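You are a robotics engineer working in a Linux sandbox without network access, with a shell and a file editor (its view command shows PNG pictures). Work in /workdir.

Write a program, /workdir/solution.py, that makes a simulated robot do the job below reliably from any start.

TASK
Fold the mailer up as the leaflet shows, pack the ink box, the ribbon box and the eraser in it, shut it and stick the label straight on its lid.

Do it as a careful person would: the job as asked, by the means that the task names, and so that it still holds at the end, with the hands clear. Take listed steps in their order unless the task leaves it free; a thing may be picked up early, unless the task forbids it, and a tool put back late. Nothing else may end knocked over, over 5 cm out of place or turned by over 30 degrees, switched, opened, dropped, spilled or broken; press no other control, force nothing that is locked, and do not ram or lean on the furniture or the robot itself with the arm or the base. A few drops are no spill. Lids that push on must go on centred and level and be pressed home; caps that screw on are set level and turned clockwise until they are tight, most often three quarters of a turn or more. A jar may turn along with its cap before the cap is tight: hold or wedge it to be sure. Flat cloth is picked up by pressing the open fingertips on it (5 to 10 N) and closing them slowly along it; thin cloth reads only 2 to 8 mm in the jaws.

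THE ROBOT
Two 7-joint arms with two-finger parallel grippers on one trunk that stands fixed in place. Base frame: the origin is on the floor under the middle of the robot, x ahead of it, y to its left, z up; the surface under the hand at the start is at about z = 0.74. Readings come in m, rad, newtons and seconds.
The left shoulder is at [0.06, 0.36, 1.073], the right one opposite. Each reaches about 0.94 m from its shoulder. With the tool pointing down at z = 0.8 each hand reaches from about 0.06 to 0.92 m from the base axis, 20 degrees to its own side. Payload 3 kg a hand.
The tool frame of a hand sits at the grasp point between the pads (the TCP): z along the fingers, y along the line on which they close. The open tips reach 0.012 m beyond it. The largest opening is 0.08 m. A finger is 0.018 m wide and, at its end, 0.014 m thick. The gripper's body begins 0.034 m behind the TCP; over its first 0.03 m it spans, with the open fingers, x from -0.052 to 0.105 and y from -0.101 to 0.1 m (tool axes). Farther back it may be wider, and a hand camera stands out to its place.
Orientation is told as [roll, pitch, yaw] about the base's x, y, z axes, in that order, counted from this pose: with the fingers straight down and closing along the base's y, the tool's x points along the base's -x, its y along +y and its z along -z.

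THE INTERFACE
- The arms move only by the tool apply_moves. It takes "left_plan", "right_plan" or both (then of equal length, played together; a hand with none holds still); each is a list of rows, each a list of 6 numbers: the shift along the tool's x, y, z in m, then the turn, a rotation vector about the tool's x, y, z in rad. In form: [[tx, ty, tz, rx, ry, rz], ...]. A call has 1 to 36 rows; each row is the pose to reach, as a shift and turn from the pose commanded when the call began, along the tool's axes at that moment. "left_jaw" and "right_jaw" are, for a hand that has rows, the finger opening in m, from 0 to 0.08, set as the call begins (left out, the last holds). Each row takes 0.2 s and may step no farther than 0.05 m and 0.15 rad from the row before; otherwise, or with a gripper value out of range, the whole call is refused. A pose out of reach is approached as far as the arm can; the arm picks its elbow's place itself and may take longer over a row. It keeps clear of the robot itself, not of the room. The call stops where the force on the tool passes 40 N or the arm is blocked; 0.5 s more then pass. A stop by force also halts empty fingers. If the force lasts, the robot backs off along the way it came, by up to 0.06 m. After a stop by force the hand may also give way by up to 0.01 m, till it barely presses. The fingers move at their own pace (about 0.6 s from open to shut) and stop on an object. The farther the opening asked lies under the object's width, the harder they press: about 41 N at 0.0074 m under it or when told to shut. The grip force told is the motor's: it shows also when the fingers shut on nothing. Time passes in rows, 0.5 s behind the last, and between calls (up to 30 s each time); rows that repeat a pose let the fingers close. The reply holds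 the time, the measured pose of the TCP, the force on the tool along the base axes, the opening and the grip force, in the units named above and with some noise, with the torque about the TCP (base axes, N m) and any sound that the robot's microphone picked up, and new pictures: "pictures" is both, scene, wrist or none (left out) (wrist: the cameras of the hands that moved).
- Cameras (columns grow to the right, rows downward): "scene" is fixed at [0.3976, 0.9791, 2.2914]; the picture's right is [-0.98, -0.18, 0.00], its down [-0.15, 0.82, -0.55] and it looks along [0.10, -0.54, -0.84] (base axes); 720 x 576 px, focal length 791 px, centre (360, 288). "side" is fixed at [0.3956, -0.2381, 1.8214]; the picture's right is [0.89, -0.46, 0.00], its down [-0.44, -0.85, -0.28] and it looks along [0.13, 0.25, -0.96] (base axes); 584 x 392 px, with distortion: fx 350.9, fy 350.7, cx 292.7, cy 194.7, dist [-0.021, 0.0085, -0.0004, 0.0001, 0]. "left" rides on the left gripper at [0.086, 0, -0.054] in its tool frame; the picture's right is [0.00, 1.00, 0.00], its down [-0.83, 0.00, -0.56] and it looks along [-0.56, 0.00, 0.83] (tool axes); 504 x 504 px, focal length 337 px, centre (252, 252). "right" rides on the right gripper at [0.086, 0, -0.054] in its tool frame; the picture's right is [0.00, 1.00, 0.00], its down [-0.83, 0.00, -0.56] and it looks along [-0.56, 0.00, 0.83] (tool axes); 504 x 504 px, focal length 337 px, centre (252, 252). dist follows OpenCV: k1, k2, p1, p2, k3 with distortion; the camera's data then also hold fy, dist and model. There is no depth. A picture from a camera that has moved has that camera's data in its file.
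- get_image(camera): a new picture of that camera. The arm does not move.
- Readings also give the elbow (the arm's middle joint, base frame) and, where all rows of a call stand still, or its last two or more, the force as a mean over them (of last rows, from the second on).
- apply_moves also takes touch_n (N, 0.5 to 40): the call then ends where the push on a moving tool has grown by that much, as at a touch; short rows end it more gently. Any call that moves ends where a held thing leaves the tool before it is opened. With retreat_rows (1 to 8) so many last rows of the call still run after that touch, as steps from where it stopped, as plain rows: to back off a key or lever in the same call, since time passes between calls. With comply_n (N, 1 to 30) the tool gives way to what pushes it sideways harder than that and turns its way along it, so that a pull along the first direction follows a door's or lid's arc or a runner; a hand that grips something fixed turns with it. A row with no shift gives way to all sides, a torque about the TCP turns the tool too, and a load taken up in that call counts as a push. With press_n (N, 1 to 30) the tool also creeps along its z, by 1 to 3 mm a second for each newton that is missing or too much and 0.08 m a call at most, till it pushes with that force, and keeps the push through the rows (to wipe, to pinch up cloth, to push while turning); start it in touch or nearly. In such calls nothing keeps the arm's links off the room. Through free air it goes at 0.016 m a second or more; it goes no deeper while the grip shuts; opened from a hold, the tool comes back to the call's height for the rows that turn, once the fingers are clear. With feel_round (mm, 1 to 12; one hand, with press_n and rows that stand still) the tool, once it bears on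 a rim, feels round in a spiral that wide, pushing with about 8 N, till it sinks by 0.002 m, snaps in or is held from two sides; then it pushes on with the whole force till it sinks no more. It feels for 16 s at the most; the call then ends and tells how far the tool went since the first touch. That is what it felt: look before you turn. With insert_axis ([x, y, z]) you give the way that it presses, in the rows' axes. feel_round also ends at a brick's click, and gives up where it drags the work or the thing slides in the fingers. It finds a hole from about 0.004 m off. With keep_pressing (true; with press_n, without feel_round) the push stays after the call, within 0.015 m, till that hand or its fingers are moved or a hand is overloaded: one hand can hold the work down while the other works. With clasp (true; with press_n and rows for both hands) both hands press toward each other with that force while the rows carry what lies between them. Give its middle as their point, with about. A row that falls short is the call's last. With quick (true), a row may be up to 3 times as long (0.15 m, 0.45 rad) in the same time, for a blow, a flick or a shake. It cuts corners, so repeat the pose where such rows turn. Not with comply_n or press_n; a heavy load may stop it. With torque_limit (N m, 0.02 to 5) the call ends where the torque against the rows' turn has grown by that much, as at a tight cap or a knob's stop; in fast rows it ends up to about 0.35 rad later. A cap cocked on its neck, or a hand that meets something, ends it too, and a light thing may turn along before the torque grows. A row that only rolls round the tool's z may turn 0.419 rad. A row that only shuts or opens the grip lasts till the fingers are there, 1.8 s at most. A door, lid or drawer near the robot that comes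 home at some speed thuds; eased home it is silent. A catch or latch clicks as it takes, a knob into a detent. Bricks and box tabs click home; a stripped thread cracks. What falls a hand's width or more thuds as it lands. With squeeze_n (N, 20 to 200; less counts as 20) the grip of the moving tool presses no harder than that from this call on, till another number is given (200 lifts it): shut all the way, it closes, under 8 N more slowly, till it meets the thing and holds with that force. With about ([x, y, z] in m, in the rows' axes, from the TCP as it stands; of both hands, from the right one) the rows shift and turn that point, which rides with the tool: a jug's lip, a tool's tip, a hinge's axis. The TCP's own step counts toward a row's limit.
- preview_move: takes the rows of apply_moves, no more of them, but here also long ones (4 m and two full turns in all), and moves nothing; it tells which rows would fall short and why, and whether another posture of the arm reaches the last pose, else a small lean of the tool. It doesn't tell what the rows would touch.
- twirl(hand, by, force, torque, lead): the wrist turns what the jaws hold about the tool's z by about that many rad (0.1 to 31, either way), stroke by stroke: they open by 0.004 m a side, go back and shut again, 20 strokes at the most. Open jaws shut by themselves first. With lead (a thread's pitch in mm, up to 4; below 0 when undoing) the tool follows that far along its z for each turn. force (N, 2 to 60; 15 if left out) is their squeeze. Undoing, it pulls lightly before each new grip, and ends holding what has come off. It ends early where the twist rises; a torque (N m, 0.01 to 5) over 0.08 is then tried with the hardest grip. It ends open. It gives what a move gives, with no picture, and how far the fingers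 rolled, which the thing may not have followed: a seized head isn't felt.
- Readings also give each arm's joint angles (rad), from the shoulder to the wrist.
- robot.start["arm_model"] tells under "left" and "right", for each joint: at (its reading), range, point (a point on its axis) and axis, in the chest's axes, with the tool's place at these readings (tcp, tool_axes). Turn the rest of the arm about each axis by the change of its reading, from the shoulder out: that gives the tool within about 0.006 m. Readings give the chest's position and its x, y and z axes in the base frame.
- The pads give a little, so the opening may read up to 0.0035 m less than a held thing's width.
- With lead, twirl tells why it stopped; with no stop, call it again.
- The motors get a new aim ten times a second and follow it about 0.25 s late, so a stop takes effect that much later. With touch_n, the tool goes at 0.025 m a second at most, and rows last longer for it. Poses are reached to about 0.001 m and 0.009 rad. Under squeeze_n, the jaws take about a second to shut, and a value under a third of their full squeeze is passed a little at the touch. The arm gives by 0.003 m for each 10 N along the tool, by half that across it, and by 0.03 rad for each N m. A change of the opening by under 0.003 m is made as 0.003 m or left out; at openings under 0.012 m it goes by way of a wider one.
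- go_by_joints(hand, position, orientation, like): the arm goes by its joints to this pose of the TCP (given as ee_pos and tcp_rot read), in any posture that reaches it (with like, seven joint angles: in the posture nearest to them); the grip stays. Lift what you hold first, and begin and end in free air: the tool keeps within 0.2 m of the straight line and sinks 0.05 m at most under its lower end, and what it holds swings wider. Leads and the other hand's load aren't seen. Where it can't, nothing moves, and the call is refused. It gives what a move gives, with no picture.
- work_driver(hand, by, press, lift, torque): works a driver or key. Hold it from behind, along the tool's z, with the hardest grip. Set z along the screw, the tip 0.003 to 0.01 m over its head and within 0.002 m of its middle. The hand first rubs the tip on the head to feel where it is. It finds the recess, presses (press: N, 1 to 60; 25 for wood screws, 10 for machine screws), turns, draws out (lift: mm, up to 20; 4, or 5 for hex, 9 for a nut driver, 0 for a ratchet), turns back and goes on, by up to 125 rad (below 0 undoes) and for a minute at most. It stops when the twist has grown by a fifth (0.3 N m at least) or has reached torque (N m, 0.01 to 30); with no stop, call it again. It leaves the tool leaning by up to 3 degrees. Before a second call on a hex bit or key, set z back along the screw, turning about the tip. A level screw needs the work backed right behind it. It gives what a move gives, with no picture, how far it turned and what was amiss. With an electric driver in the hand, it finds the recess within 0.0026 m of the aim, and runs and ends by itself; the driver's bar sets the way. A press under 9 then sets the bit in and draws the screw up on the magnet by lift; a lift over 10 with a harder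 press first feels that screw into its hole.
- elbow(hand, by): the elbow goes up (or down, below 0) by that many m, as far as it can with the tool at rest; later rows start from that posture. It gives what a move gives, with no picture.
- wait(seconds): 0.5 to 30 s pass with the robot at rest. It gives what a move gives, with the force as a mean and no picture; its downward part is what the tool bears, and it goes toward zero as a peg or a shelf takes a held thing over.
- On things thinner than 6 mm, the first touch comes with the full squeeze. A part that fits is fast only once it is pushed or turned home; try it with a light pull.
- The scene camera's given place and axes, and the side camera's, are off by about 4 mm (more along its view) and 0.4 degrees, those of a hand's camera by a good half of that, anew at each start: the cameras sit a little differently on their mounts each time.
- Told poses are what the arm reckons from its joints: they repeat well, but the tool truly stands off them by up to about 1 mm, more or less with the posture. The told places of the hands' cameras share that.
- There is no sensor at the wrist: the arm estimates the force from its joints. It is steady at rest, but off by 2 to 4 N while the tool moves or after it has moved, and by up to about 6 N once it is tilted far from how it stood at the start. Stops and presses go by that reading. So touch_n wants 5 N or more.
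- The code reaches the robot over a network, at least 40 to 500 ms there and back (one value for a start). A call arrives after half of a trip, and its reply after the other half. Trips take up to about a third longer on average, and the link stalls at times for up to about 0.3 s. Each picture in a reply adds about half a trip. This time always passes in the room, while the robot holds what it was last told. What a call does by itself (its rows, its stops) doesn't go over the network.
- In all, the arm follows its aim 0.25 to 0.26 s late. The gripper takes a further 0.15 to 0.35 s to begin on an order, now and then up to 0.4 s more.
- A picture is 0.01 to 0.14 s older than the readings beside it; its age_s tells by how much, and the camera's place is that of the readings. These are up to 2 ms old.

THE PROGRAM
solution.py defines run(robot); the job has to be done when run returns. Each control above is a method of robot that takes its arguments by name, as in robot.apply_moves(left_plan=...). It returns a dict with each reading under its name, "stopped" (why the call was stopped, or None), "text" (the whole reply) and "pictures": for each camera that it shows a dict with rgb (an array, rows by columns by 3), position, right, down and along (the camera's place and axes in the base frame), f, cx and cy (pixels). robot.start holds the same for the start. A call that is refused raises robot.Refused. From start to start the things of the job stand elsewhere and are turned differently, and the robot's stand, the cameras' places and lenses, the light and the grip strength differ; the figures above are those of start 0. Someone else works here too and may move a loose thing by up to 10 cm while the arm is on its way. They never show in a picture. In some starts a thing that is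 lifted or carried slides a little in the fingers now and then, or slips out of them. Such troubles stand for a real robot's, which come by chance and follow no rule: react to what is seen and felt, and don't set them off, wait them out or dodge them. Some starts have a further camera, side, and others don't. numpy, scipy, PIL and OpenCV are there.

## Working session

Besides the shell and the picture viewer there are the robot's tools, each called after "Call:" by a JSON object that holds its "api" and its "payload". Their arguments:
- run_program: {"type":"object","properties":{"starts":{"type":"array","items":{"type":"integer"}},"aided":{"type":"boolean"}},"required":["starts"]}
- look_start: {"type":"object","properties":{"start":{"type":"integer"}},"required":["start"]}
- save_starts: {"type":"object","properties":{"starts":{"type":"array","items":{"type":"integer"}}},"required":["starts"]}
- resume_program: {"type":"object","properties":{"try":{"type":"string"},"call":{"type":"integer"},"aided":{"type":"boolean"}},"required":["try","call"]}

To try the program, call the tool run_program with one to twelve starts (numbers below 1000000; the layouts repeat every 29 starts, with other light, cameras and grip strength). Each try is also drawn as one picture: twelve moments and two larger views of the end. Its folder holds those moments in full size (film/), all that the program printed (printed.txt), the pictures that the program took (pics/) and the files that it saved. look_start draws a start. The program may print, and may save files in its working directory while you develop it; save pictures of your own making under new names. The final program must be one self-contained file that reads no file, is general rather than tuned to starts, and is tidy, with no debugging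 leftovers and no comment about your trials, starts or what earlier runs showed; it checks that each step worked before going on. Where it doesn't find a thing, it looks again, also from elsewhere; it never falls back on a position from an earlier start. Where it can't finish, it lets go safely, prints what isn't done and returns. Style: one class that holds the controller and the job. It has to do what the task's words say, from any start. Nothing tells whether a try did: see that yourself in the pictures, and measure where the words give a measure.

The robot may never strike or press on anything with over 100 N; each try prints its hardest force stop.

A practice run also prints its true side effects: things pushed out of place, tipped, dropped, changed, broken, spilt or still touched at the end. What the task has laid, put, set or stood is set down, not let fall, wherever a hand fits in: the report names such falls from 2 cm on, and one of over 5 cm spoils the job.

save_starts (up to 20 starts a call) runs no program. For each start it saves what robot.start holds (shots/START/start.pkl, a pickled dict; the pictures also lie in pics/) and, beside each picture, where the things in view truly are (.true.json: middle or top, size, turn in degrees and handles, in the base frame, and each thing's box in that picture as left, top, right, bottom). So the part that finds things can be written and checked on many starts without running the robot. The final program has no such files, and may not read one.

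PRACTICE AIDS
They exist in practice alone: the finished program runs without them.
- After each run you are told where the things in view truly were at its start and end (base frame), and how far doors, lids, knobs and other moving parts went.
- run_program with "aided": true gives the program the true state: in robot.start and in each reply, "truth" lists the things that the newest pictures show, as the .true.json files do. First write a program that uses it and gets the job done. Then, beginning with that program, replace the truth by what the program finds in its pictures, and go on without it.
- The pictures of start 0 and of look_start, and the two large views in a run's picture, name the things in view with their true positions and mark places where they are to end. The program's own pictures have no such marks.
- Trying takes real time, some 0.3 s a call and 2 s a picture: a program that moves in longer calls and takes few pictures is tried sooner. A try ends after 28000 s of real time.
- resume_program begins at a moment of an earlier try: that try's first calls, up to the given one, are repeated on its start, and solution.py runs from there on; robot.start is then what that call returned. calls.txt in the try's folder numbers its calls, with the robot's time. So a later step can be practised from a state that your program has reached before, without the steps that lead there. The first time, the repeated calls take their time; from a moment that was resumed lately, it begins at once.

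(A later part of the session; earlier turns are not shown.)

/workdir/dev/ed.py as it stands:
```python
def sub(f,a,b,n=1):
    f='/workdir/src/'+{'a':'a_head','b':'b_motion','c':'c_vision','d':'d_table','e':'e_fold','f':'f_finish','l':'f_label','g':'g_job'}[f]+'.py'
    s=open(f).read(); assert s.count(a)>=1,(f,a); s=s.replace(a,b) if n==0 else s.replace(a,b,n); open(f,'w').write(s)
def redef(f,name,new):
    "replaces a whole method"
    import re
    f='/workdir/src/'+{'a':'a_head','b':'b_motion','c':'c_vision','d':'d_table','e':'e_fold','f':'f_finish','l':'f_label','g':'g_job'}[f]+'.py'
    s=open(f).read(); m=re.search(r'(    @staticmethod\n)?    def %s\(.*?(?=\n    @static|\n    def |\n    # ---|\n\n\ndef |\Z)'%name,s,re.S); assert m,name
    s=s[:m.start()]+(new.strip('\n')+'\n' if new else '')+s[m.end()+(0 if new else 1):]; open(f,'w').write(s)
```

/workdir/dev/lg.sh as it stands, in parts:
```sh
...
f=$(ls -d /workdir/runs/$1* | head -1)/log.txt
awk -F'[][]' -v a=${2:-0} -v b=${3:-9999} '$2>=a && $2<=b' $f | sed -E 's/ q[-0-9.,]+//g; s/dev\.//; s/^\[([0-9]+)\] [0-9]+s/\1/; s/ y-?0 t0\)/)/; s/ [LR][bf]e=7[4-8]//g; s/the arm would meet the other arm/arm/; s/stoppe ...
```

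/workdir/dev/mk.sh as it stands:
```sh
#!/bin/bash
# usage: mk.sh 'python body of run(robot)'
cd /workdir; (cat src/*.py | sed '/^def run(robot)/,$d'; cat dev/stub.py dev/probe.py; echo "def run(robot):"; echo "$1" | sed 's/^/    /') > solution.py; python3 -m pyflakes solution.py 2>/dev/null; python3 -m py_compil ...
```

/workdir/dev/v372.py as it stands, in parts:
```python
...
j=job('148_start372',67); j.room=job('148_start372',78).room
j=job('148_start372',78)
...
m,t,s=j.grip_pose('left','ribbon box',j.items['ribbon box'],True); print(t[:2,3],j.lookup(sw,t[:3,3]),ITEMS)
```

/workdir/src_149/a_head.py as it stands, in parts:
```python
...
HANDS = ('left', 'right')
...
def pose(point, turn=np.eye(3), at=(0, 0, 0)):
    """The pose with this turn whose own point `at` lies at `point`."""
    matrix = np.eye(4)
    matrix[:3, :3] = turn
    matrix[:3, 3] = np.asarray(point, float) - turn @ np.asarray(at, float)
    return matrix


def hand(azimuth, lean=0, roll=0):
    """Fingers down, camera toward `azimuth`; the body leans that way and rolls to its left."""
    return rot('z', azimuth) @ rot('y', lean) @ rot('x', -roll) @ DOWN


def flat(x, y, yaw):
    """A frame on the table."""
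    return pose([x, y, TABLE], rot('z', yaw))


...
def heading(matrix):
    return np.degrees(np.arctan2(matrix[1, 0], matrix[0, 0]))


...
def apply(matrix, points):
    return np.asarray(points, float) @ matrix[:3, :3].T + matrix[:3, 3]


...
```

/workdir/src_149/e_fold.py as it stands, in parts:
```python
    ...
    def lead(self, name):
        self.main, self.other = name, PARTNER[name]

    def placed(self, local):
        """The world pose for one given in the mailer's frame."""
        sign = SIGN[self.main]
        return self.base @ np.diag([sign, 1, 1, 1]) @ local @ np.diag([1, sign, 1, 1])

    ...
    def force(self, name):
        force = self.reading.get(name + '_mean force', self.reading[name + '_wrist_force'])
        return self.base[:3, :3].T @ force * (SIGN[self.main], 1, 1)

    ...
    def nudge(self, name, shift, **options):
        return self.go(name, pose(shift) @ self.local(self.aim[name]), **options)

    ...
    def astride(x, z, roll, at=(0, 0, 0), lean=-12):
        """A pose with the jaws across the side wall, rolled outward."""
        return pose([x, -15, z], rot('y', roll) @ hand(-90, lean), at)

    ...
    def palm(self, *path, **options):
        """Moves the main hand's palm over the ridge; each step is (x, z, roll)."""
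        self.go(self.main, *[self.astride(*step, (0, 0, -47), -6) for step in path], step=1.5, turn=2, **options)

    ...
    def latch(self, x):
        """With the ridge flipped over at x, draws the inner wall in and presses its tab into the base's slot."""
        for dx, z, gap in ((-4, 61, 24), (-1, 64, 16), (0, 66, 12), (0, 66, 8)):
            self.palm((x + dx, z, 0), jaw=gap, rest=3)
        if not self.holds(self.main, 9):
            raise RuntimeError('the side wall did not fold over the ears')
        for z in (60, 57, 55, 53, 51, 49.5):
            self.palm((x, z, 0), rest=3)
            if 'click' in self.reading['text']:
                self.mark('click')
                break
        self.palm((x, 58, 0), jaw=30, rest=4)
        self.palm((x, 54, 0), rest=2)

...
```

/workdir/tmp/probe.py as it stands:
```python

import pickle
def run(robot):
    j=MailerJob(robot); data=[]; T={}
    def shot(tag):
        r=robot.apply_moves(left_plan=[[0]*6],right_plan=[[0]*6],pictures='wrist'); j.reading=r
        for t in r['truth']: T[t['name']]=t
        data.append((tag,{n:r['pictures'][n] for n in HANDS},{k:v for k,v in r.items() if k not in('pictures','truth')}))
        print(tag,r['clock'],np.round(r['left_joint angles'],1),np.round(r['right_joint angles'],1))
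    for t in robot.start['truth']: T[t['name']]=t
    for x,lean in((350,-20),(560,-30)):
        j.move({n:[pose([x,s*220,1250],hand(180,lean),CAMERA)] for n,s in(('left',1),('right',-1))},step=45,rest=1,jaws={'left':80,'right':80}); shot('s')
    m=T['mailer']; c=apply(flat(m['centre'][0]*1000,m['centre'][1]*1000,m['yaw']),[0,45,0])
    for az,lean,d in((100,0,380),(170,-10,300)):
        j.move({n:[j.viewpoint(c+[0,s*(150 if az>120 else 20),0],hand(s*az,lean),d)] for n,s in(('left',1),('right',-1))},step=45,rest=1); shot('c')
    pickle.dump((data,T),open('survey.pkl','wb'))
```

View /workdir/tmp/b.png

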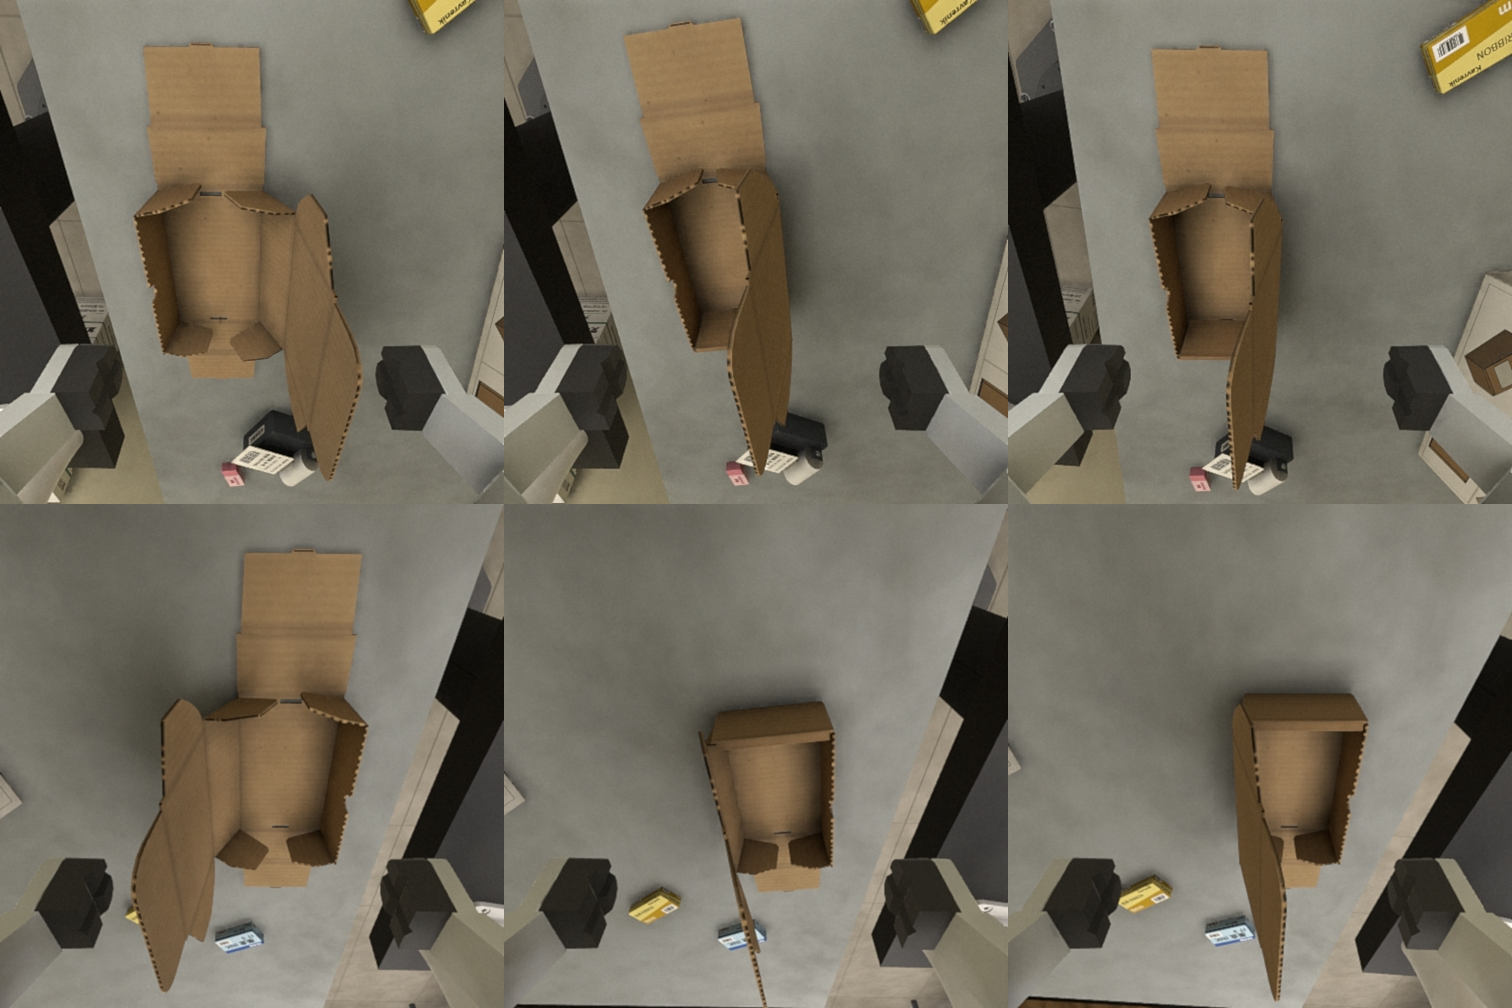

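```bash
cd /workdir; cat > solution.py <<'E'
import numpy as np
def run(robot):
    s=robot.start
    for h in('left','right'): print(h,s[h+'_ee_pos'],np.round(np.degrees(s[h+'_tcp_rot'])),s[h+'_wrist_force'],s[h+'_opening'])
    print(s.get('stopped'))
    T={}
    for c in('scene','right','left'):
        r=robot.get_image(camera=c); T.update({t['name']:t for t in r['truth']})
    print(T['mailer']['centre'],T['mailer']['yaw'],T['mailer']['tilt'],{n[7:]:round(t['now']) for n,t in T.items() if 'now' in t})
E
```

```text
(no output)
```

Call:
{"api": "resume_program", "payload": {"try": "149_start384", "call": 323, "aided": true}}

```text
start 384: the program ran to its end; ended at 757 s after 3 calls; force stops 0; side effects: mo box back is still touched; mo box right dust is still touched; mo box right inner is still touched; mo box right roll is still touched; picture: runs/150_start384/film.png
truly, at the start (base frame, m): mailer middle [0.363, 0.064, 0.741], turned -100.0 degrees; ink box middle [0.329, 0.321, 0.749], turned 30.0 degrees; mailer inside top [0.366, 0.064, 0.743], turned -100.0 degrees; ribbon box middle [0.566, 0.289, 0.748], turned -138.0 degrees; eraser middle [0.325, -0.27, 0.748], turned 105.0 degrees; label middle [0.449, -0.319, 0.799], turned -118.0 degrees; mailer left inner wall middle [0.395, 0.246, 0.741], turned to -0.0 degrees (shut 90.0, open 0.0); mailer left wall top middle [0.389, 0.216, 0.741], turned to -0.0 degrees (shut 90.0, open 0.0); mailer left back ear middle [0.46, 0.161, 0.741], turned to 0.0 degrees (shut 90.0, open 0.0); mailer left outer wall middle [0.384, 0.185, 0.741], turned to -0.0 degrees (shut 90.0, open 0.0); leaflet middle [0.835, -0.104, 0.873], turned -77.0 degrees; mailer left lid wing middle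 [0.537, 0.138, 0.741], turned to 0.0 degrees (shut 90.0, open 0.0); label feeder middle [0.482, -0.337, 0.775], turned -118.0 degrees; mailer left front ear middle [0.305, 0.189, 0.741], turned to -0.0 degrees (shut 90.0, open 0.0); mailer right lid wing middle [0.501, -0.064, 0.741], turned to 0.0 degrees (shut 90.0, open 0.0); mailer back wall middle [0.441, 0.05, 0.741], turned to -0.0 degrees (shut 90.0, open 0.0)
truly, at the end (base frame, m): mailer middle [0.384, 0.025, 0.742], turned -87.0 degrees; ink box middle [0.43, 0.37, 0.749], turned 30.0 degrees; mailer inside top [0.388, 0.026, 0.743], turned -87.0 degrees; ribbon box middle [0.566, 0.289, 0.748], turned -138.0 degrees; eraser middle [0.4, -0.491, 0.748], turned 105.0 degrees; label middle [0.449, -0.319, 0.799], turned -118.0 degrees; mailer right front ear middle [0.359, -0.066, 0.769], turned to 89.5 degrees (shut 90.0, open 0.0); mailer right inner wall middle [0.388, -0.046, 0.787], turned to 126.4 degrees (shut 90.0, open 0.0); mailer right outer wall middle [0.389, -0.068, 0.77], turned to 90.0 degrees (shut 90.0, open 0.0); mailer right wall top middle [0.389, -0.068, 0.802], turned to 4.3 degrees (shut 90.0, open 0.0); mailer left back ear middle [0.41, 0.122, 0.77], turned to 77.4 degrees (shut 90.0, open 0.0); mailer right back ear middle [0.42, -0.063, 0.77], turned to 89.5 degrees (shut 90.0, open 0.0); mailer left lid wing middle [0.416, 0.13, 0.846], turned to 6.9 degrees (shut 90.0, open 0.0); mailer front wall middle [0.332, 0.022, 0.77], turned to 88.8 degrees (shut 90.0, open 0.0); mailer back wall middle [0.437, 0.028, 0.77], turned to 86.0 degrees (shut 90.0, open 0.0); mailer right lid wing middle [0.43, -0.075, 0.846], turned to -1.0 degrees (shut 90.0, open 0.0)
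truly, parts that move: mailer left inner wall turns from 90 (shut) to 0 (open) degrees: -0 at the start, -0 to 0.6 on the way, 0.4 at the end; mailer left wall top turns from 90 (shut) to 0 (open) degrees: -0 at the start, -0.5 to -0 on the way, -0.4 at the end; mailer left back ear turns from 90 (shut) to 0 (open) degrees: 0 at the start, 0 to 144.7 on the way, 77.4 at the end; mailer left outer wall turns from 90 (shut) to 0 (open) degrees: -0 at the start, -0 to 0.7 on the way, 0.6 at the end; mailer left lid wing turns from 90 (shut) to 0 (open) degrees: 0 at the start, 0 to 7.4 on the way, 6.9 at the end; mailer left front ear turns from 90 (shut) to 0 (open) degrees: -0 at the start, -35.8 to 147.1 on the way, 76.2 at the end; mailer right lid wing turns from 90 (shut) to 0 (open) degrees: 0 at the start, -1.1 to 0 on the way, -1 at the end; mailer back wall turns from 90 (shut) to 0 (open) degrees: -0 at the start, -0 to 86 on the way, 86 at the end
left [0.451, 0.1116, 0.7974] [  -0.  -34. -178.] [3.5, 3.3, 0.0] 0.0795
right [0.3675, -0.0546, 0.7753] [23.  5.  3.] [-1.5, -1.4, 15.8] 0.0459
None
[0.384, 0.025, 0.742] -87.0 0 {'right front ear': 90, 'right inner wall': 126, 'right outer wall': 90, 'right wall top': 4, 'left back ear': 77, 'right back ear': 90, 'left lid wing': 7, 'front wall': 89, 'back wall': 86, 'right lid wing': -1}
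```

```bash
cd /workdir; grep -n "def move" -A44 src/a_head.py src/b_motion.py | cut -d- -f3- | head -60; for r in 146_start346 146_start363 143_start320 129_start152; do echo $r; grep -n "steady_back\|fold_side.palm\|latch" runs/$r/log.txt | head -19 | tail -15 | sed -E 's/^[0-9]+://; s/ q[-0-9.,]+//; s/ L(be|fe|i|o|r|w)=[-0-9]+//g; s/ (tuck|Rw|Rbe|Rfe|front|lid)=[-0-9]+//g' | cut -c1-150; done 2>/dev/null | head -48
```

```text
src/b_motion.py:32:    def move(self, paths, step=30, turn=7, rest=1, jaw=None, patient=True, **options):
        """Takes the hands through their poses. Returns whether a touch that was asked for ended it.
        Card that slips under a finger gives a jolt that stops both arms; after one such stop they go on."""
        paths = {name: path + [paths[name][-1]] * (rest + (not path))
                 for name, path in self.subdivide(paths, step, turn).items()}
        orders = {}
        for name in paths:
            if jaw not in (None, self.jaw.get(name)):
                self.jaw[name], orders[name + '_jaw'] = jaw, jaw / 1000
        while any(paths.values()):
            plans = {name: self.rows(name, path[:22]) for name, path in paths.items()}
            count = len(next(iter(plans.values())))
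            self.reading = self.robot.apply_moves(**{name + '_plan': rows for name, rows in plans.items()},
                                                  **orders, **options)
            stop = self.reading['stopped']
            if not stop and 'out of reach' not in self.reading['text']:
                orders = {}
                self.aim.update({name: path[count - 1] for name, path in paths.items()})
                paths = {name: path[count:] for name, path in paths.items()}
                continue
            before, self.aim = self.aim, {name: self.measured(name) for name in HANDS}
            if orders:
                self.jaw.update(dict.fromkeys(paths))
            if not stop:
                raise RuntimeError('a pose is out of reach')
            if 'as was asked' in stop:
                return True
            if 'left the tool' not in stop:
                if not patient or max(np.linalg.norm(self.reading[name + '_wrist_force']) for name in HANDS) > 25:
                    raise RuntimeError(stop)
                patient = False
            for name in before.keys() - paths.keys():
                if np.linalg.norm((before[name] - self.aim[name])[:3, 3]) > 2:
                    self.move({name: [before[name]]}, step=3, patient=False)
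            row = re.search(r'row (\d+)', stop)
            count = max(int(row.group(1)) - 2, 0) if row else count - 1
            return self.move({name: path[count:] for name, path in paths.items()}, step, turn, 4, jaw, patient,
                             **options)
        return False

    def settle(self, targets, **options):
        """Moves through free air and takes up what the hands stand off their aim."""
        self.move({name: [target] for name, target in targets.items()}, step=20, rest=2, **options)
        self.aim.update({name: self.measured(name) for name in targets})

146_start346
[283] 658s fold_side.palm R(68.3,-18.1,15.1) F(9,-0,19) o46.0g0 M(-12,-1,1 y1 t0) back=86 Ri=72 Ro=90 Rr=89
[284] 660s latch.palm R(68.3,-20.4,15.7) F(4,1,3) o24.8g2 M(-15,-2,2 y0 t0) back=86 Ri=74 Ro=89 Rr=88
[285] 662s latch.palm R(71.2,-19.9,17.5) F(2,-3,0) o16.6g4 M(-16,-2,2 y1 t0) back=85 Ri=96 Ro=89 Rr=75
[286] 664s latch.palm R(72.3,-20.2,19.0) F(1,-1,-2) o12.0g0 M(-17,-3,2 y1 t0) back=84 Ri=108 Ro=90 Rr=69 STOP stopped in row 4 (right hand): the held 
[287] 665s latch.palm R(72.3,-20.2,19.0) F(1,-1,-2) o12.0g1 M(-17,-3,2 y1 t0) back=84 Ri=108 Ro=90 Rr=69
[288] 667s latch.palm R(72.3,-20.4,18.9) F(1,-1,-2) o9.4g8 M(-18,-3,2 y1 t0) back=84 Ri=111 Ro=90 Rr=69
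[289] 669s latch.palm R(71.8,-19.5,17.5) F(5,-4,10) o9.4g8 M(-19,-2,1 y1 t0) back=84 Ri=110 Ro=90 Rr=70
[290] 671s latch.palm R(71.8,-19.2,16.7) F(4,-4,14) o9.7g7 M(-19,-2,2 y1 t0) back=84 Ri=101 Ro=90 Rr=79
[291] 672s latch.palm R(71.6,-19.0,16.5) F(5,-4,17) o9.7g8 M(-19,-2,1 y1 t0) back=86 Ri=100 Ro=90 Rr=80 | heard: click
[292] 674s latch.palm R(70.1,-19.0,15.8) F(0,-2,8) o29.7g0 M(-19,-1,1 y0 t0) back=87 Ri=94 Ro=90 Rr=86
[293] 676s latch.palm R(69.7,-18.4,15.3) F(1,-4,15) o29.7g0 M(-19,-1,1 y0 t0) back=87 Ri=91 Ro=90 Rr=89
[338] 784s fold_side.palm L(-83.1,-16.9,15.7) F(-2,1,22) o45.1g0 M(1,2,1 y-0 t0) Ri=92 Ro=90 Rr=88
[339] 785s fold_side.palm L(-82.8,-16.6,15.4) F(-4,1,27) o45.1g0 M(1,2,1 y-0 t0) Ri=92 Ro=90 Rr=88
[340] 788s latch.palm L(-85.0,-18.7,16.1) F(4,2,8) o24.2g0 M(-0,2,1 y-0 t0) Ri=92 Ro=90 Rr=88
[341] 790s latch.palm L(-88.4,-19.3,17.6) F(5,-1,2) o15.4g0 M(-1,1,2 y-0 t0) Ri=92 Ro=90 Rr=88 STOP stopped in row 5 (left hand): the held thing left 
146_start363
[301] 711s fold_side.palm R(67.4,-16.1,15.2) F(4,1,20) o45.5g0 M(-14,-2,1 y2 t0) back=86 Ri=72 Ro=90 Rr=89
[302] 714s latch.palm R(67.9,-18.0,15.5) F(2,1,6) o24.3g3 M(-16,-1,2 y1 t0) back=86 Ri=72 Ro=89 Rr=91
[303] 716s latch.palm R(70.7,-19.8,18.3) F(0,-1,3) o16.4g0 M(-17,-4,1 y1 t0) back=84 Ri=105 Ro=89 Rr=67 STOP stopped in row 5 (right hand): the held t
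[304] 717s latch.palm R(70.7,-19.7,18.2) F(-0,-1,1) o16.4g1 M(-17,-4,1 y1 t0) back=84 Ri=105 Ro=89 Rr=67
[305] 719s latch.palm R(72.5,-19.3,18.9) F(0,0,-2) o10.6g1 M(-18,-4,2 y2 t0) back=83 Ri=110 Ro=90 Rr=69
[306] 721s latch.palm R(71.9,-20.2,19.1) F(-0,-1,-1) o9.4g16 M(-18,-4,2 y1 t0) back=83 Ri=111 Ro=90 Rr=69
[307] 723s latch.palm R(71.5,-20.0,18.4) F(3,-4,12) o9.4g16 M(-19,-3,2 y1 t0) back=83 Ri=111 Ro=90 Rr=69
[308] 725s latch.palm R(71.5,-19.6,17.5) F(3,-7,17) o9.4g16 M(-19,-3,2 y1 t0) back=83 Ri=110 Ro=90 Rr=70
[309] 727s latch.palm R(71.2,-19.5,16.8) F(4,-6,22) o9.4g16 M(-19,-3,2 y1 t0) back=84 Ri=104 Ro=90 Rr=76
[310] 729s latch.palm R(71.1,-19.2,16.3) F(4,-6,25) o9.4g16 M(-19,-2,2 y1 t0) back=86 Ri=99 Ro=90 Rr=81 | heard: click
[311] 731s latch.palm R(70.6,-18.5,15.5) F(-0,-1,10) o30.4g0 M(-19,-2,2 y0 t0) back=87 Ri=90 Ro=90 Rr=91
[312] 733s latch.palm R(69.9,-17.9,15.0) F(0,-4,17) o30.4g0 M(-19,-2,1 y0 t0) back=87 Ri=90 Ro=90 Rr=91
[357] 844s fold_side.palm L(-83.6,-17.8,15.6) F(-3,-1,14) o45.7g0 M(1,1,1 y1 t0) Ri=90 Ro=90 Rr=89
[358] 846s fold_side.palm L(-83.3,-17.4,15.3) F(-6,-3,20) o45.7g0 M(1,1,1 y1 t0) Ri=90 Ro=90 Rr=89
[359] 849s latch.palm L(-84.7,-18.8,16.2) F(1,-1,5) o23.8g0 M(1,1,1 y1 t0) Ri=90 Ro=90 Rr=89
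143_start320
[272] 630s fold_side.palm R(67.3,-17.7,14.9) F(6,-1,21) o45.6 M(-15,-1,1 y3 t0) back=84 Ri=72 Ro=91 Rr=90
[273] 632s latch.palm R(67.9,-19.6,15.4) F(2,-2,4) o24.0 M(-16,-1,1 y3 t0) back=84 Ri=73 Ro=89 Rr=90
[274] 634s latch.palm R(71.0,-19.9,18.2) F(0,-4,3) o16.4 M(-17,-3,2 y3 t0) back=82 Ri=105 Ro=89 Rr=68 STOP stopped in row 6 (right hand): the held thi
[275] 636s latch.palm R(70.4,-19.9,18.0) F(1,-4,3) o15.6 M(-18,-3,1 y3 t0) back=82 Ri=104 Ro=90 Rr=70
[276] 638s latch.palm R(72.0,-19.7,18.7) F(1,-3,0) o12.0 M(-18,-4,2 y3 t0) back=81 Ri=109 Ro=90 Rr=69
[277] 640s latch.palm R(71.5,-20.1,18.7) F(-0,-3,0) o9.6 M(-19,-3,2 y3 t0) back=82 Ri=110 Ro=90 Rr=70
[278] 642s latch.palm R(71.6,-19.4,17.9) F(0,-6,13) o10.0 M(-19,-3,2 y3 t0) back=82 Ri=110 Ro=90 Rr=70
[279] 643s latch.palm R(71.5,-19.1,17.4) F(3,-7,21) o10.0 M(-19,-3,2 y3 t0) back=82 Ri=107 Ro=90 Rr=73
[280] 645s latch.palm R(71.3,-18.9,17.0) F(4,-7,24) o10.0 M(-19,-3,2 y3 t0) back=82 Ri=104 Ro=90 Rr=76
[281] 647s latch.palm R(71.1,-18.9,16.0) F(5,-7,29) o10.0 M(-20,-2,2 y2 t0) back=85 Ri=96 Ro=90 Rr=85 | heard: click
[282] 649s latch.palm R(70.6,-18.9,15.5) F(-0,-2,13) o30.0 M(-20,-2,1 y2 t0) back=86 Ri=90 Ro=90 Rr=90
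[283] 651s latch.palm R(69.9,-18.4,15.1) F(-0,-4,19) o30.0 M(-20,-2,1 y2 t0) back=86 Ri=90 Ro=90 Rr=90
[327] 759s fold_side.palm L(-82.4,-17.8,15.0) F(-1,4,17) o46.0 M(2,2,1 y-0 t0) Ri=91 Ro=90 Rr=89
[328] 761s fold_side.palm L(-81.3,-17.8,15.0) F(-5,2,25) o46.0 M(2,2,1 y-0 t0) Ri=91 Ro=90 Rr=89
[329] 764s latch.palm L(-84.7,-19.4,15.9) F(4,3,6) o24.0 M(1,2,1 y-0 t0) Ri=91 Ro=90 Rr=89
```

```bash
cd /workdir; grep -n "def placed" -A12 src/*.py | cut -d- -f3-; grep -n "def go(" -A6 src/*.py | cut -d- -f3-; grep -n "def nudge" -A5 src/*.py | cut -d- -f3-; grep -n "def astride" -A6 src/*.py | cut -d- -f3-;  cat >> dev/stub.py <<'E'
def at323(j):
    j.lead('right'); j.spy().both=True; j.base=np.eye(4); P=j.placed(pose([-85,62,46],hand(90,35))); B=j.aim['left']@np.linalg.inv(P)
    R=j.placed(j.astride(91,62,23,(0,0,-47),-6)); yaw=heading(B); rz=flat(0,0,yaw)
    o=(j.aim['right'][:3,3]-apply(rz,R[:3,3])+j.aim['left'][:3,3]-apply(rz,P[:3,3]))/2; j.base=flat(o[0],o[1],yaw); print(j.base[:3,3],yaw)
    j.angle.update({'front':85,'back':60,'lid':22,**{f'{s} {e} ear':77 for s in HANDS for e in('front','back')}}); j.jaw={'left':80,'right':46}
    j.aim={'left':j.base@P,'right':j.base@R}
def rest323(j):
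    j.palm((85, 61.5, 21), (79, 60, 10), (72, 57, 0), (67, 54, 0), (68, 54, 0), rest=2)
    j.latch(72)
def wrist_pics(robot):
    am=robot.apply_moves
    class W:
        def __getattr__(s,k): return getattr(robot,k)
        def apply_moves(s,**a): return am(**{'pictures':'both',**a})
    return W()
E
dev/mk.sh 'dev(wrist_pics(robot),[at323,rest323])'
```

```text
src/e_fold.py:7:    def placed(self, local):
        """The world pose for one given in the mailer's frame."""
        sign = SIGN[self.main]
        return self.base @ np.diag([sign, 1, 1, 1]) @ local @ np.diag([1, sign, 1, 1])

    def local(self, target):
        sign = SIGN[self.main]
        return np.diag([sign, 1, 1, 1]) @ np.linalg.inv(self.base) @ target @ np.diag([1, sign, 1, 1])

    def tip(self, name):
        return self.local(self.measured(name))[:3, 3]

    def force(self, name):
src/e_fold.py:23:    def go(self, name, *path, **options):
        """Moves one hand through poses in the mailer's frame."""
        return self.move({name: [self.placed(target) for target in path]}, **options)

    def fly(self, name, *path, **options):
        """The same through free air, where the hand may swerve."""
        self.glide(name, [self.placed(target) for target in path], step=30, **options)
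src/e_fold.py:34:    def nudge(self, name, shift, **options):
        return self.go(name, pose(shift) @ self.local(self.aim[name]), **options)

    def lift(self, name, height):
        """Eases off what the hand presses on and goes up."""
        above = self.roomy(name, raised(self.measured(name), height))

        """A pose with the jaws across the side wall, rolled outward."""
        return pose([x, -15, z], rot('y', roll) @ hand(-90, lean), at)

    def lift_outer(self):
        """Raises the outer wall by the inner one, far enough for it to stay off the table."""
        def pinched(angle):

src/f_finish.py:104:        def astride(x, inside, azimuth, along):
            return self.on_lid(x, inside, along, hand(azimuth, 60), (-9, 0, 0))

        self.approach(side, pose([200, 80, 230], hand(0, 30)), height=230, jaw=44)
        self.go(side, raised(back(125, -behind), 100), back(121, -behind))
        self.go(side, back(121, -3), step=15, rest=0)
        self.go(side, *[back(*polar(40 - angle / 25, angle, 1.5) + (82, 0), np.interp(angle, [20, 80], [25, 0]))
```

Call:
{"api": "resume_program", "payload": {"try": "149_start384", "call": 323, "aided": true}}

```text
start 384: the program ran to its end; ended at 787 s after 13 calls; force stops 2, the hardest at 41 N; side effects: mo box back is still touched; mo box right side is still touched; mo box right inner is still touched; mo box flap is still touched; mo box right roll is still touched; picture: runs/151_start384/film.png
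truly, at the start (base frame, m): mailer middle [0.363, 0.064, 0.741], turned -100.0 degrees; ink box middle [0.329, 0.321, 0.749], turned 30.0 degrees; mailer inside top [0.366, 0.064, 0.743], turned -100.0 degrees; ribbon box middle [0.566, 0.289, 0.748], turned -138.0 degrees; eraser middle [0.325, -0.27, 0.748], turned 105.0 degrees; label middle [0.449, -0.319, 0.799], turned -118.0 degrees; mailer left inner wall middle [0.395, 0.246, 0.741], turned to -0.0 degrees (shut 90.0, open 0.0); mailer left wall top middle [0.389, 0.216, 0.741], turned to -0.0 degrees (shut 90.0, open 0.0); mailer left back ear middle [0.46, 0.161, 0.741], turned to 0.0 degrees (shut 90.0, open 0.0); mailer left outer wall middle [0.384, 0.185, 0.741], turned to -0.0 degrees (shut 90.0, open 0.0); leaflet middle [0.835, -0.104, 0.873], turned -77.0 degrees; mailer left lid wing middle [0.537, 0.138, 0.741], turned to 0.0 degrees (shut 90.0, open 0.0); label feeder middle [0.482, -0.337, 0.775], turned -118.0 degrees; mailer left front ear middle [0.305, 0.189, 0.741], turned to -0.0 degrees (shut 90.0, open 0.0); mailer right lid wing middle [0.501, -0.064, 0.741], turned to 0.0 degrees (shut 90.0, open 0.0); mailer back wall middle [0.441, 0.05, 0.741], turned to -0.0 degrees (shut 90.0, open 0.0)
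truly, at the end (base frame, m): mailer middle [0.381, 0.044, 0.741], turned -86.0 degrees; ink box middle [0.43, 0.37, 0.749], turned 30.0 degrees; ribbon box middle [0.566, 0.289, 0.748], turned -138.0 degrees; eraser middle [0.4, -0.491, 0.748], turned 105.0 degrees; label middle [0.449, -0.319, 0.799], turned -118.0 degrees; mailer right front ear middle [0.358, -0.048, 0.769], turned to 89.5 degrees (shut 90.0, open 0.0); mailer right outer wall middle [0.388, -0.049, 0.77], turned to 90.0 degrees (shut 90.0, open 0.0); mailer right inner wall middle [0.388, -0.042, 0.773], turned to 105.3 degrees (shut 90.0, open 0.0); mailer right wall top middle [0.388, -0.045, 0.799], turned to 74.9 degrees (shut 90.0, open 0.0); mailer right back ear middle [0.421, -0.043, 0.771], turned to 89.5 degrees (shut 90.0, open 0.0); mailer left back ear middle [0.408, 0.141, 0.771], turned to 77.3 degrees (shut 90.0, open 0.0); mailer left lid wing middle [0.423, 0.15, 0.847], turned to 6.9 degrees (shut 90.0, open 0.0); mailer back wall middle [0.437, 0.048, 0.77], turned to 82.0 degrees (shut 90.0, open 0.0); mailer lid middle [0.433, 0.048, 0.847], turned to 17.4 degrees (shut 90.0, open 0.0); mailer front wall middle [0.329, 0.041, 0.77], turned to 88.4 degrees (shut 90.0, open 0.0); mailer right lid wing middle [0.44, -0.054, 0.848], turned to -0.8 degrees (shut 90.0, open 0.0)
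truly, parts that move: mailer left inner wall turns from 90 (shut) to 0 (open) degrees: -0 at the start, -0 to -0 on the way, -0 at the end; mailer left wall top turns from 90 (shut) to 0 (open) degrees: -0 at the start, -0 to -0 on the way, -0 at the end; mailer left back ear turns from 90 (shut) to 0 (open) degrees: 0 at the start, 0 to 77.4 on the way, 77.3 at the end; mailer left outer wall turns from 90 (shut) to 0 (open) degrees: -0 at the start, -0 to 0.6 on the way, 0.2 at the end; mailer left lid wing turns from 90 (shut) to 0 (open) degrees: 0 at the start, 0 to 6.9 on the way, 6.9 at the end; mailer left front ear turns from 90 (shut) to 0 (open) degrees: -0 at the start, -0 to -0 on the way, -0 at the end; mailer right lid wing turns from 90 (shut) to 0 (open) degrees: 0 at the start, -1 to 0 on the way, -0.8 at the end; mailer back wall turns from 90 (shut) to 0 (open) degrees: -0 at the start, -0 to 86 on the way, 82 at the end
[384.41063545  23.93867036 740.        ] -88.25448299693441
FAILED <function rest323 at 0x7fe101184400> stopped in row 11 (right hand): the force on the tool passed its limit at 41 N (the readings are from after the stop); the commanded pose is now the measured one
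```

```bash
cd /workdir; cat > dev/lt.sh <<'E'
#!/bin/bash
sed -E 's/ q[-0-9.,]+//g; s/ L(be|fe|i|o|r|w)=[-0-9]+//g; s/ (tuck|Rw|Rbe|Rfe|front|lid|Ro)=[-0-9]+//g; s/ [0-9]+s [a-z_0-9.]+//; s/STOP stopped in//' /workdir/runs/$1/log.txt | sed -n ${2:-1},${3:-999}p | cut -c1-170
E
chmod +x dev/lt.sh; dev/lt.sh 151_start384
```

```text
[1] L(-85.1,61.3,47.1) F(-3,2,0) o79.5g0 R(68.9,-19.1,14.9) F(8,-2,23) o45.9g0 M(-13,-4,1 y4 t0) back=83 Ri=76 Rr=87
[2] L(-85.3,61.7,47.2) F(-3,2,0) o79.5g0 R(69.1,-21.1,15.4) F(2,-1,6) o24.4g2 M(-15,-3,2 y3 t0) back=83 Ri=76 Rr=87
[3] L(-85.1,61.3,47.0) F(-2,1,-1) o79.8g0 R(71.2,-21.7,17.3) F(1,-1,1) o16.2g1 M(-17,-7,2 y3 t0) back=81 Ri=105 Rr=68  row 4 (right hand): the held thing left the tool; t
[4] L(-85.2,61.5,46.9) F(-2,1,-1) o79.5g0 R(71.6,-20.2,17.5) F(1,-1,1) o16.2g2 M(-17,-7,2 y4 t0) back=81 Ri=105 Rr=68
[5] L(-85.3,61.5,46.9) F(-2,2,-0) o79.5g0 R(72.2,-20.1,19.3) F(1,-1,1) o10.4g2 M(-19,-7,2 y4 t1) back=81 Ri=114 Rr=66
[6] L(-84.9,61.7,47.1) F(-1,2,0) o79.8g1 R(71.5,-20.6,19.2) F(0,-2,1) o9.8g19 M(-20,-7,3 y4 t1) back=81 Ri=114 Rr=66
[7] L(-85.0,61.7,47.0) F(-1,3,-0) o79.8g0 R(71.3,-20.2,17.6) F(1,-7,12) o9.8g19 M(-20,-6,1 y3 t0) back=81 Ri=114 Rr=66
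[8] L(-85.0,61.7,47.1) F(-1,3,-0) o79.8g0 R(71.2,-20.0,17.5) F(3,-9,20) o9.8g19 M(-20,-6,2 y3 t0) back=81 Ri=114 Rr=66
[9] L(-85.1,61.8,47.1) F(-1,3,-0) o79.8g0 R(71.2,-19.9,17.4) F(2,-8,25) o9.8g19 M(-20,-5,1 y3 t0) back=81 Ri=113 Rr=67
[10] L(-85.1,61.9,47.1) F(-1,4,-0) o79.8g0 R(71.1,-19.7,17.1) F(4,-9,30) o9.8g19 M(-20,-5,2 y3 t0) back=81 Ri=112 Rr=68
[11] L(-85.1,61.9,47.3) F(-1,4,-0) o79.8g0 R(70.9,-19.3,16.8) F(5,-11,36) o9.8g20 M(-20,-5,2 y3 t0) back=81 Ri=109 Rr=71
[12] L(-85.0,62.6,47.1) F(-2,2,-0) o79.5g0 R(70.8,-19.1,16.7) F(1,-3,3) o9.5g19 M(-20,-4,2 y3 t0) back=82 Ri=108 Rr=72  row 2 (right hand): the force on the tool passed i
[13] L(-84.7,63.9,47.4) F(-2,2,0) o79.5g0 R(70.3,-18.4,16.3) F(1,-3,3) o9.5g18 M(-20,-3,2 y2 t0) back=82 Ri=105 Rr=75  row 11 (right hand): the force on the tool passed i
```

```bash
cd /workdir/dev; cat > e1.py <<'E'
from ed import *
sub('e',"""            self.palm((x, z, 0), rest=3)
            if 'click' in""","""            self.palm((x, z, 0), rest=3)
            if self.main == 'right' and 'click' not in self.reading['text']:
                self.nudge(self.other, (0, -2.5, 0), step=1.5, rest=2)
            if 'click' in""")
sub('e','''presses its tab into the base's slot."""
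        for dx''','''presses its tab into the base's slot.
        At the first side, the other hand drives the back wall on, since a slanting ear would jam under the ridge."""
        for dx''')
E
python3 e1.py; cd ..; dev/mk.sh 'dev(wrist_pics(robot),[at323,rest323])'
```

```text
(no output)
```

Call:
{"api": "resume_program", "payload": {"try": "149_start384", "call": 323, "aided": true}}

```text
start 384: the program ran to its end; ended at 795 s after 17 calls; force stops 0; side effects: mo box back is still touched; mo box flap is still touched; mo box right roll is still touched; picture: runs/152_start384/film.png
truly, at the start (base frame, m): mailer middle [0.363, 0.064, 0.741], turned -100.0 degrees; ink box middle [0.329, 0.321, 0.749], turned 30.0 degrees; mailer inside top [0.366, 0.064, 0.743], turned -100.0 degrees; ribbon box middle [0.566, 0.289, 0.748], turned -138.0 degrees; eraser middle [0.325, -0.27, 0.748], turned 105.0 degrees; label middle [0.449, -0.319, 0.799], turned -118.0 degrees; mailer left inner wall middle [0.395, 0.246, 0.741], turned to -0.0 degrees (shut 90.0, open 0.0); mailer left wall top middle [0.389, 0.216, 0.741], turned to -0.0 degrees (shut 90.0, open 0.0); mailer left back ear middle [0.46, 0.161, 0.741], turned to 0.0 degrees (shut 90.0, open 0.0); mailer left outer wall middle [0.384, 0.185, 0.741], turned to -0.0 degrees (shut 90.0, open 0.0); leaflet middle [0.835, -0.104, 0.873], turned -77.0 degrees; mailer left lid wing middle [0.537, 0.138, 0.741], turned to 0.0 degrees (shut 90.0, open 0.0); label feeder middle [0.482, -0.337, 0.775], turned -118.0 degrees; mailer left front ear middle [0.305, 0.189, 0.741], turned to -0.0 degrees (shut 90.0, open 0.0); mailer right lid wing middle [0.501, -0.064, 0.741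], turned to 0.0 degrees (shut 90.0, open 0.0); mailer back wall middle [0.441, 0.05, 0.741], turned to -0.0 degrees (shut 90.0, open 0.0)
truly, at the end (base frame, m): mailer middle [0.376, 0.043, 0.741], turned -83.0 degrees; ink box middle [0.43, 0.37, 0.749], turned 30.0 degrees; ribbon box middle [0.566, 0.289, 0.748], turned -138.0 degrees; eraser middle [0.4, -0.491, 0.748], turned 105.0 degrees; label middle [0.449, -0.319, 0.799], turned -118.0 degrees; mailer right front ear middle [0.359, -0.05, 0.769], turned to 89.9 degrees (shut 90.0, open 0.0); mailer right inner wall middle [0.388, -0.042, 0.771], turned to 88.9 degrees (shut 90.0, open 0.0); mailer right outer wall middle [0.389, -0.049, 0.77], turned to 90.4 degrees (shut 90.0, open 0.0); mailer right wall top middle [0.388, -0.045, 0.798], turned to 90.4 degrees (shut 90.0, open 0.0); mailer right back ear middle [0.417, -0.042, 0.769], turned to 89.9 degrees (shut 90.0, open 0.0); mailer left back ear middle [0.393, 0.141, 0.769], turned to 77.2 degrees (shut 90.0, open 0.0); mailer back wall middle [0.427, 0.05, 0.77], turned to 90.0 degrees (shut 90.0, open 0.0); mailer left lid wing middle [0.406, 0.151, 0.848], turned to 6.9 degrees (shut 90.0, open 0.0); mailer lid middle [0.422, 0.049, 0.848], turned to 6.3 degrees (shut 90.0, open 0.0); mailer front wall middle [0.325, 0.036, 0.77], turned to 88.5 degrees (shut 90.0, open 0.0); mailer right lid wing middle [0.436, -0.053, 0.849], turned to -0.8 degrees (shut 90.0, open 0.0)
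truly, parts that move: mailer left inner wall turns from 90 (shut) to 0 (open) degrees: -0 at the start, -0 to -0 on the way, -0 at the end; mailer left wall top turns from 90 (shut) to 0 (open) degrees: -0 at the start, -0 to -0 on the way, -0 at the end; mailer left back ear turns from 90 (shut) to 0 (open) degrees: 0 at the start, 0 to 77.4 on the way, 77.2 at the end; mailer left outer wall turns from 90 (shut) to 0 (open) degrees: -0 at the start, -0 to 0.6 on the way, 0.2 at the end; mailer left lid wing turns from 90 (shut) to 0 (open) degrees: 0 at the start, 0 to 6.9 on the way, 6.9 at the end; mailer left front ear turns from 90 (shut) to 0 (open) degrees: -0 at the start, -0 to -0 on the way, -0 at the end; mailer right lid wing turns from 90 (shut) to 0 (open) degrees: 0 at the start, -1 to 0 on the way, -0.8 at the end; mailer back wall turns from 90 (shut) to 0 (open) degrees: -0 at the start, -0 to 90.6 on the way, 90 at the end
[384.41063545  23.93867036 740.        ] -88.25448299693441
```

```bash
cd /workdir; dev/lt.sh 152_start384
```

```text
[1] L(-85.1,61.3,47.1) F(-3,2,0) o79.5g0 R(68.9,-19.1,14.9) F(8,-2,23) o45.9g0 M(-13,-4,1 y4 t0) back=83 Ri=76 Rr=87
[2] L(-85.3,61.7,47.2) F(-3,2,0) o79.5g0 R(69.1,-21.1,15.4) F(2,-1,6) o24.4g2 M(-15,-3,2 y3 t0) back=83 Ri=76 Rr=87
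[3] L(-85.1,61.3,47.0) F(-2,1,-1) o79.8g0 R(71.2,-21.7,17.3) F(1,-1,1) o16.2g1 M(-17,-7,2 y3 t0) back=81 Ri=105 Rr=68  row 4 (right hand): the held thing left the tool; t
[4] L(-85.2,61.5,46.9) F(-2,1,-1) o79.5g0 R(71.6,-20.2,17.5) F(1,-1,1) o16.2g2 M(-17,-7,2 y4 t0) back=81 Ri=105 Rr=68
[5] L(-85.3,61.5,46.9) F(-2,2,-0) o79.5g0 R(72.2,-20.1,19.3) F(1,-1,1) o10.4g2 M(-19,-7,2 y4 t1) back=81 Ri=114 Rr=66
[6] L(-84.9,61.8,47.1) F(-2,2,-1) o79.8g1 R(71.5,-20.6,19.4) F(0,-2,1) o9.8g19 M(-20,-7,2 y4 t1) back=81 Ri=115 Rr=65
[7] L(-85.0,61.7,47.1) F(-1,3,-1) o79.8g0 R(71.4,-20.2,17.7) F(0,-6,12) o9.8g19 M(-20,-6,1 y4 t0) back=81 Ri=114 Rr=66
[8] L(-85.2,60.1,47.3) F(-1,4,-1) o79.8g0 R(71.3,-20.1,17.6) F(0,-6,12) o9.8g19 M(-20,-6,2 y4 t0) back=82 Ri=114 Rr=66
[9] L(-85.2,59.9,47.4) F(-1,4,-1) o79.8g0 R(71.3,-20.0,17.6) F(2,-8,20) o9.8g19 M(-20,-6,2 y4 t0) back=82 Ri=114 Rr=66
[10] L(-85.3,57.7,47.8) F(-3,5,-1) o79.5g0 R(71.2,-19.9,17.5) F(2,-7,20) o9.8g19 M(-20,-6,2 y4 t0) back=85 Ri=113 Rr=67
[11] L(-85.3,57.6,47.8) F(-3,5,-1) o79.5g0 R(71.0,-19.9,17.5) F(3,-9,25) o9.8g20 M(-20,-6,1 y4 t0) back=85 Ri=111 Rr=69
[12] L(-85.1,55.7,47.5) F(-3,6,1) o79.5g0 R(70.9,-19.8,17.2) F(3,-8,24) o9.8g19 M(-20,-6,1 y4 t0) back=87 Ri=109 Rr=72
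[13] L(-85.1,55.5,47.5) F(-3,5,1) o79.5g0 R(70.7,-19.7,16.9) F(3,-8,27) o9.8g20 M(-20,-6,1 y4 t0) back=88 Ri=106 Rr=74
[14] L(-85.2,52.8,47.9) F(-2,5,2) o79.5g0 R(70.7,-19.6,16.5) F(3,-8,27) o9.8g20 M(-21,-6,1 y4 t0) back=90 Ri=103 Rr=77
[15] L(-85.2,52.5,47.9) F(-3,5,2) o79.5g0 R(70.5,-19.3,15.7) F(4,-9,32) o10.1g20 M(-21,-6,1 y4 t0) back=91 Ri=99 Rr=81 | heard: click
[16] L(-85.1,51.5,47.2) F(-2,2,1) o79.8g0 R(71.7,-18.9,14.8) F(-1,-2,8) o30.0g0 M(-19,-8,2 y5 t0) back=90 Ri=89 Rr=90
[17] L(-85.1,51.6,47.3) F(-2,2,0) o79.5g0 R(70.8,-18.4,14.6) F(1,-5,18) o30.0g0 M(-19,-8,1 y5 t0) back=90 Ri=89 Rr=90
```

```bash
cd /workdir/dev; grep -n "def force" -A3 ../src/e_fold.py; cp ../src/e_fold.py /tmp/e_fold_shove.py; cat > e1.py <<'E'
from ed import *
sub('e',"""            self.palm((x, z, 0), rest=3)
            if self.main""","""            self.palm((x, z, 0), rest=3, jaw=13 if self.force(self.main)[2] > 23 else None)
            if self.main""")
E
python3 e1.py; cd ..; dev/mk.sh 'dev(wrist_pics(robot),[at323,rest323])'
```

```text
19:    def force(self, name):
20-        force = self.reading.get(name + '_mean force', self.reading[name + '_wrist_force'])
21-        return self.base[:3, :3].T @ force * (SIGN[self.main], 1, 1)
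22-
```

Call:
{"api": "resume_program", "payload": {"try": "149_start384", "call": 323, "aided": true}}

```text
start 384: the program ran to its end; ended at 790 s after 15 calls; force stops 0; side effects: mo box back is still touched; mo box flap is still touched; mo box right roll is still touched; picture: runs/153_start384/film.png
truly, at the start (base frame, m): mailer middle [0.363, 0.064, 0.741], turned -100.0 degrees; ink box middle [0.329, 0.321, 0.749], turned 30.0 degrees; mailer inside top [0.366, 0.064, 0.743], turned -100.0 degrees; ribbon box middle [0.566, 0.289, 0.748], turned -138.0 degrees; eraser middle [0.325, -0.27, 0.748], turned 105.0 degrees; label middle [0.449, -0.319, 0.799], turned -118.0 degrees; mailer left inner wall middle [0.395, 0.246, 0.741], turned to -0.0 degrees (shut 90.0, open 0.0); mailer left wall top middle [0.389, 0.216, 0.741], turned to -0.0 degrees (shut 90.0, open 0.0); mailer left back ear middle [0.46, 0.161, 0.741], turned to 0.0 degrees (shut 90.0, open 0.0); mailer left outer wall middle [0.384, 0.185, 0.741], turned to -0.0 degrees (shut 90.0, open 0.0); leaflet middle [0.835, -0.104, 0.873], turned -77.0 degrees; mailer left lid wing middle [0.537, 0.138, 0.741], turned to 0.0 degrees (shut 90.0, open 0.0); label feeder middle [0.482, -0.337, 0.775], turned -118.0 degrees; mailer left front ear middle [0.305, 0.189, 0.741], turned to -0.0 degrees (shut 90.0, open 0.0); mailer right lid wing middle [0.501, -0.064, 0.741], turned to 0.0 degrees (shut 90.0, open 0.0); mailer back wall middle [0.441, 0.05, 0.741], turned to -0.0 degrees (shut 90.0, open 0.0)
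truly, at the end (base frame, m): mailer middle [0.377, 0.044, 0.741], turned -83.0 degrees; ink box middle [0.43, 0.37, 0.749], turned 30.0 degrees; ribbon box middle [0.566, 0.289, 0.748], turned -138.0 degrees; eraser middle [0.4, -0.491, 0.748], turned 105.0 degrees; label middle [0.449, -0.319, 0.799], turned -118.0 degrees; mailer right front ear middle [0.359, -0.049, 0.769], turned to 89.4 degrees (shut 90.0, open 0.0); mailer right inner wall middle [0.388, -0.042, 0.771], turned to 88.1 degrees (shut 90.0, open 0.0); mailer right outer wall middle [0.389, -0.049, 0.77], turned to 89.5 degrees (shut 90.0, open 0.0); mailer right wall top middle [0.388, -0.046, 0.798], turned to 91.2 degrees (shut 90.0, open 0.0); mailer right back ear middle [0.418, -0.042, 0.769], turned to 89.4 degrees (shut 90.0, open 0.0); mailer left back ear middle [0.396, 0.142, 0.769], turned to 77.3 degrees (shut 90.0, open 0.0); mailer back wall middle [0.429, 0.05, 0.77], turned to 88.0 degrees (shut 90.0, open 0.0); mailer left lid wing middle [0.409, 0.151, 0.848], turned to 6.9 degrees (shut 90.0, open 0.0); mailer lid middle [0.424, 0.05, 0.848], turned to 9.3 degrees (shut 90.0, open 0.0); mailer front wall middle [0.325, 0.037, 0.77], turned to 88.5 degrees (shut 90.0, open 0.0); mailer right lid wing middle [0.437, -0.052, 0.848], turned to -0.8 degrees (shut 90.0, open 0.0)
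truly, parts that move: mailer left inner wall turns from 90 (shut) to 0 (open) degrees: -0 at the start, -0 to -0 on the way, -0 at the end; mailer left wall top turns from 90 (shut) to 0 (open) degrees: -0 at the start, -0 to -0 on the way, -0 at the end; mailer left back ear turns from 90 (shut) to 0 (open) degrees: 0 at the start, 0 to 77.4 on the way, 77.3 at the end; mailer left outer wall turns from 90 (shut) to 0 (open) degrees: -0 at the start, -0 to 0.6 on the way, 0.2 at the end; mailer left lid wing turns from 90 (shut) to 0 (open) degrees: 0 at the start, 0 to 6.9 on the way, 6.9 at the end; mailer left front ear turns from 90 (shut) to 0 (open) degrees: -0 at the start, -0 to -0 on the way, -0 at the end; mailer right lid wing turns from 90 (shut) to 0 (open) degrees: 0 at the start, -1 to 0 on the way, -0.8 at the end; mailer back wall turns from 90 (shut) to 0 (open) degrees: -0 at the start, -0 to 88 on the way, 88 at the end
[384.41063545  23.93867036 740.        ] -88.25448299693441
```

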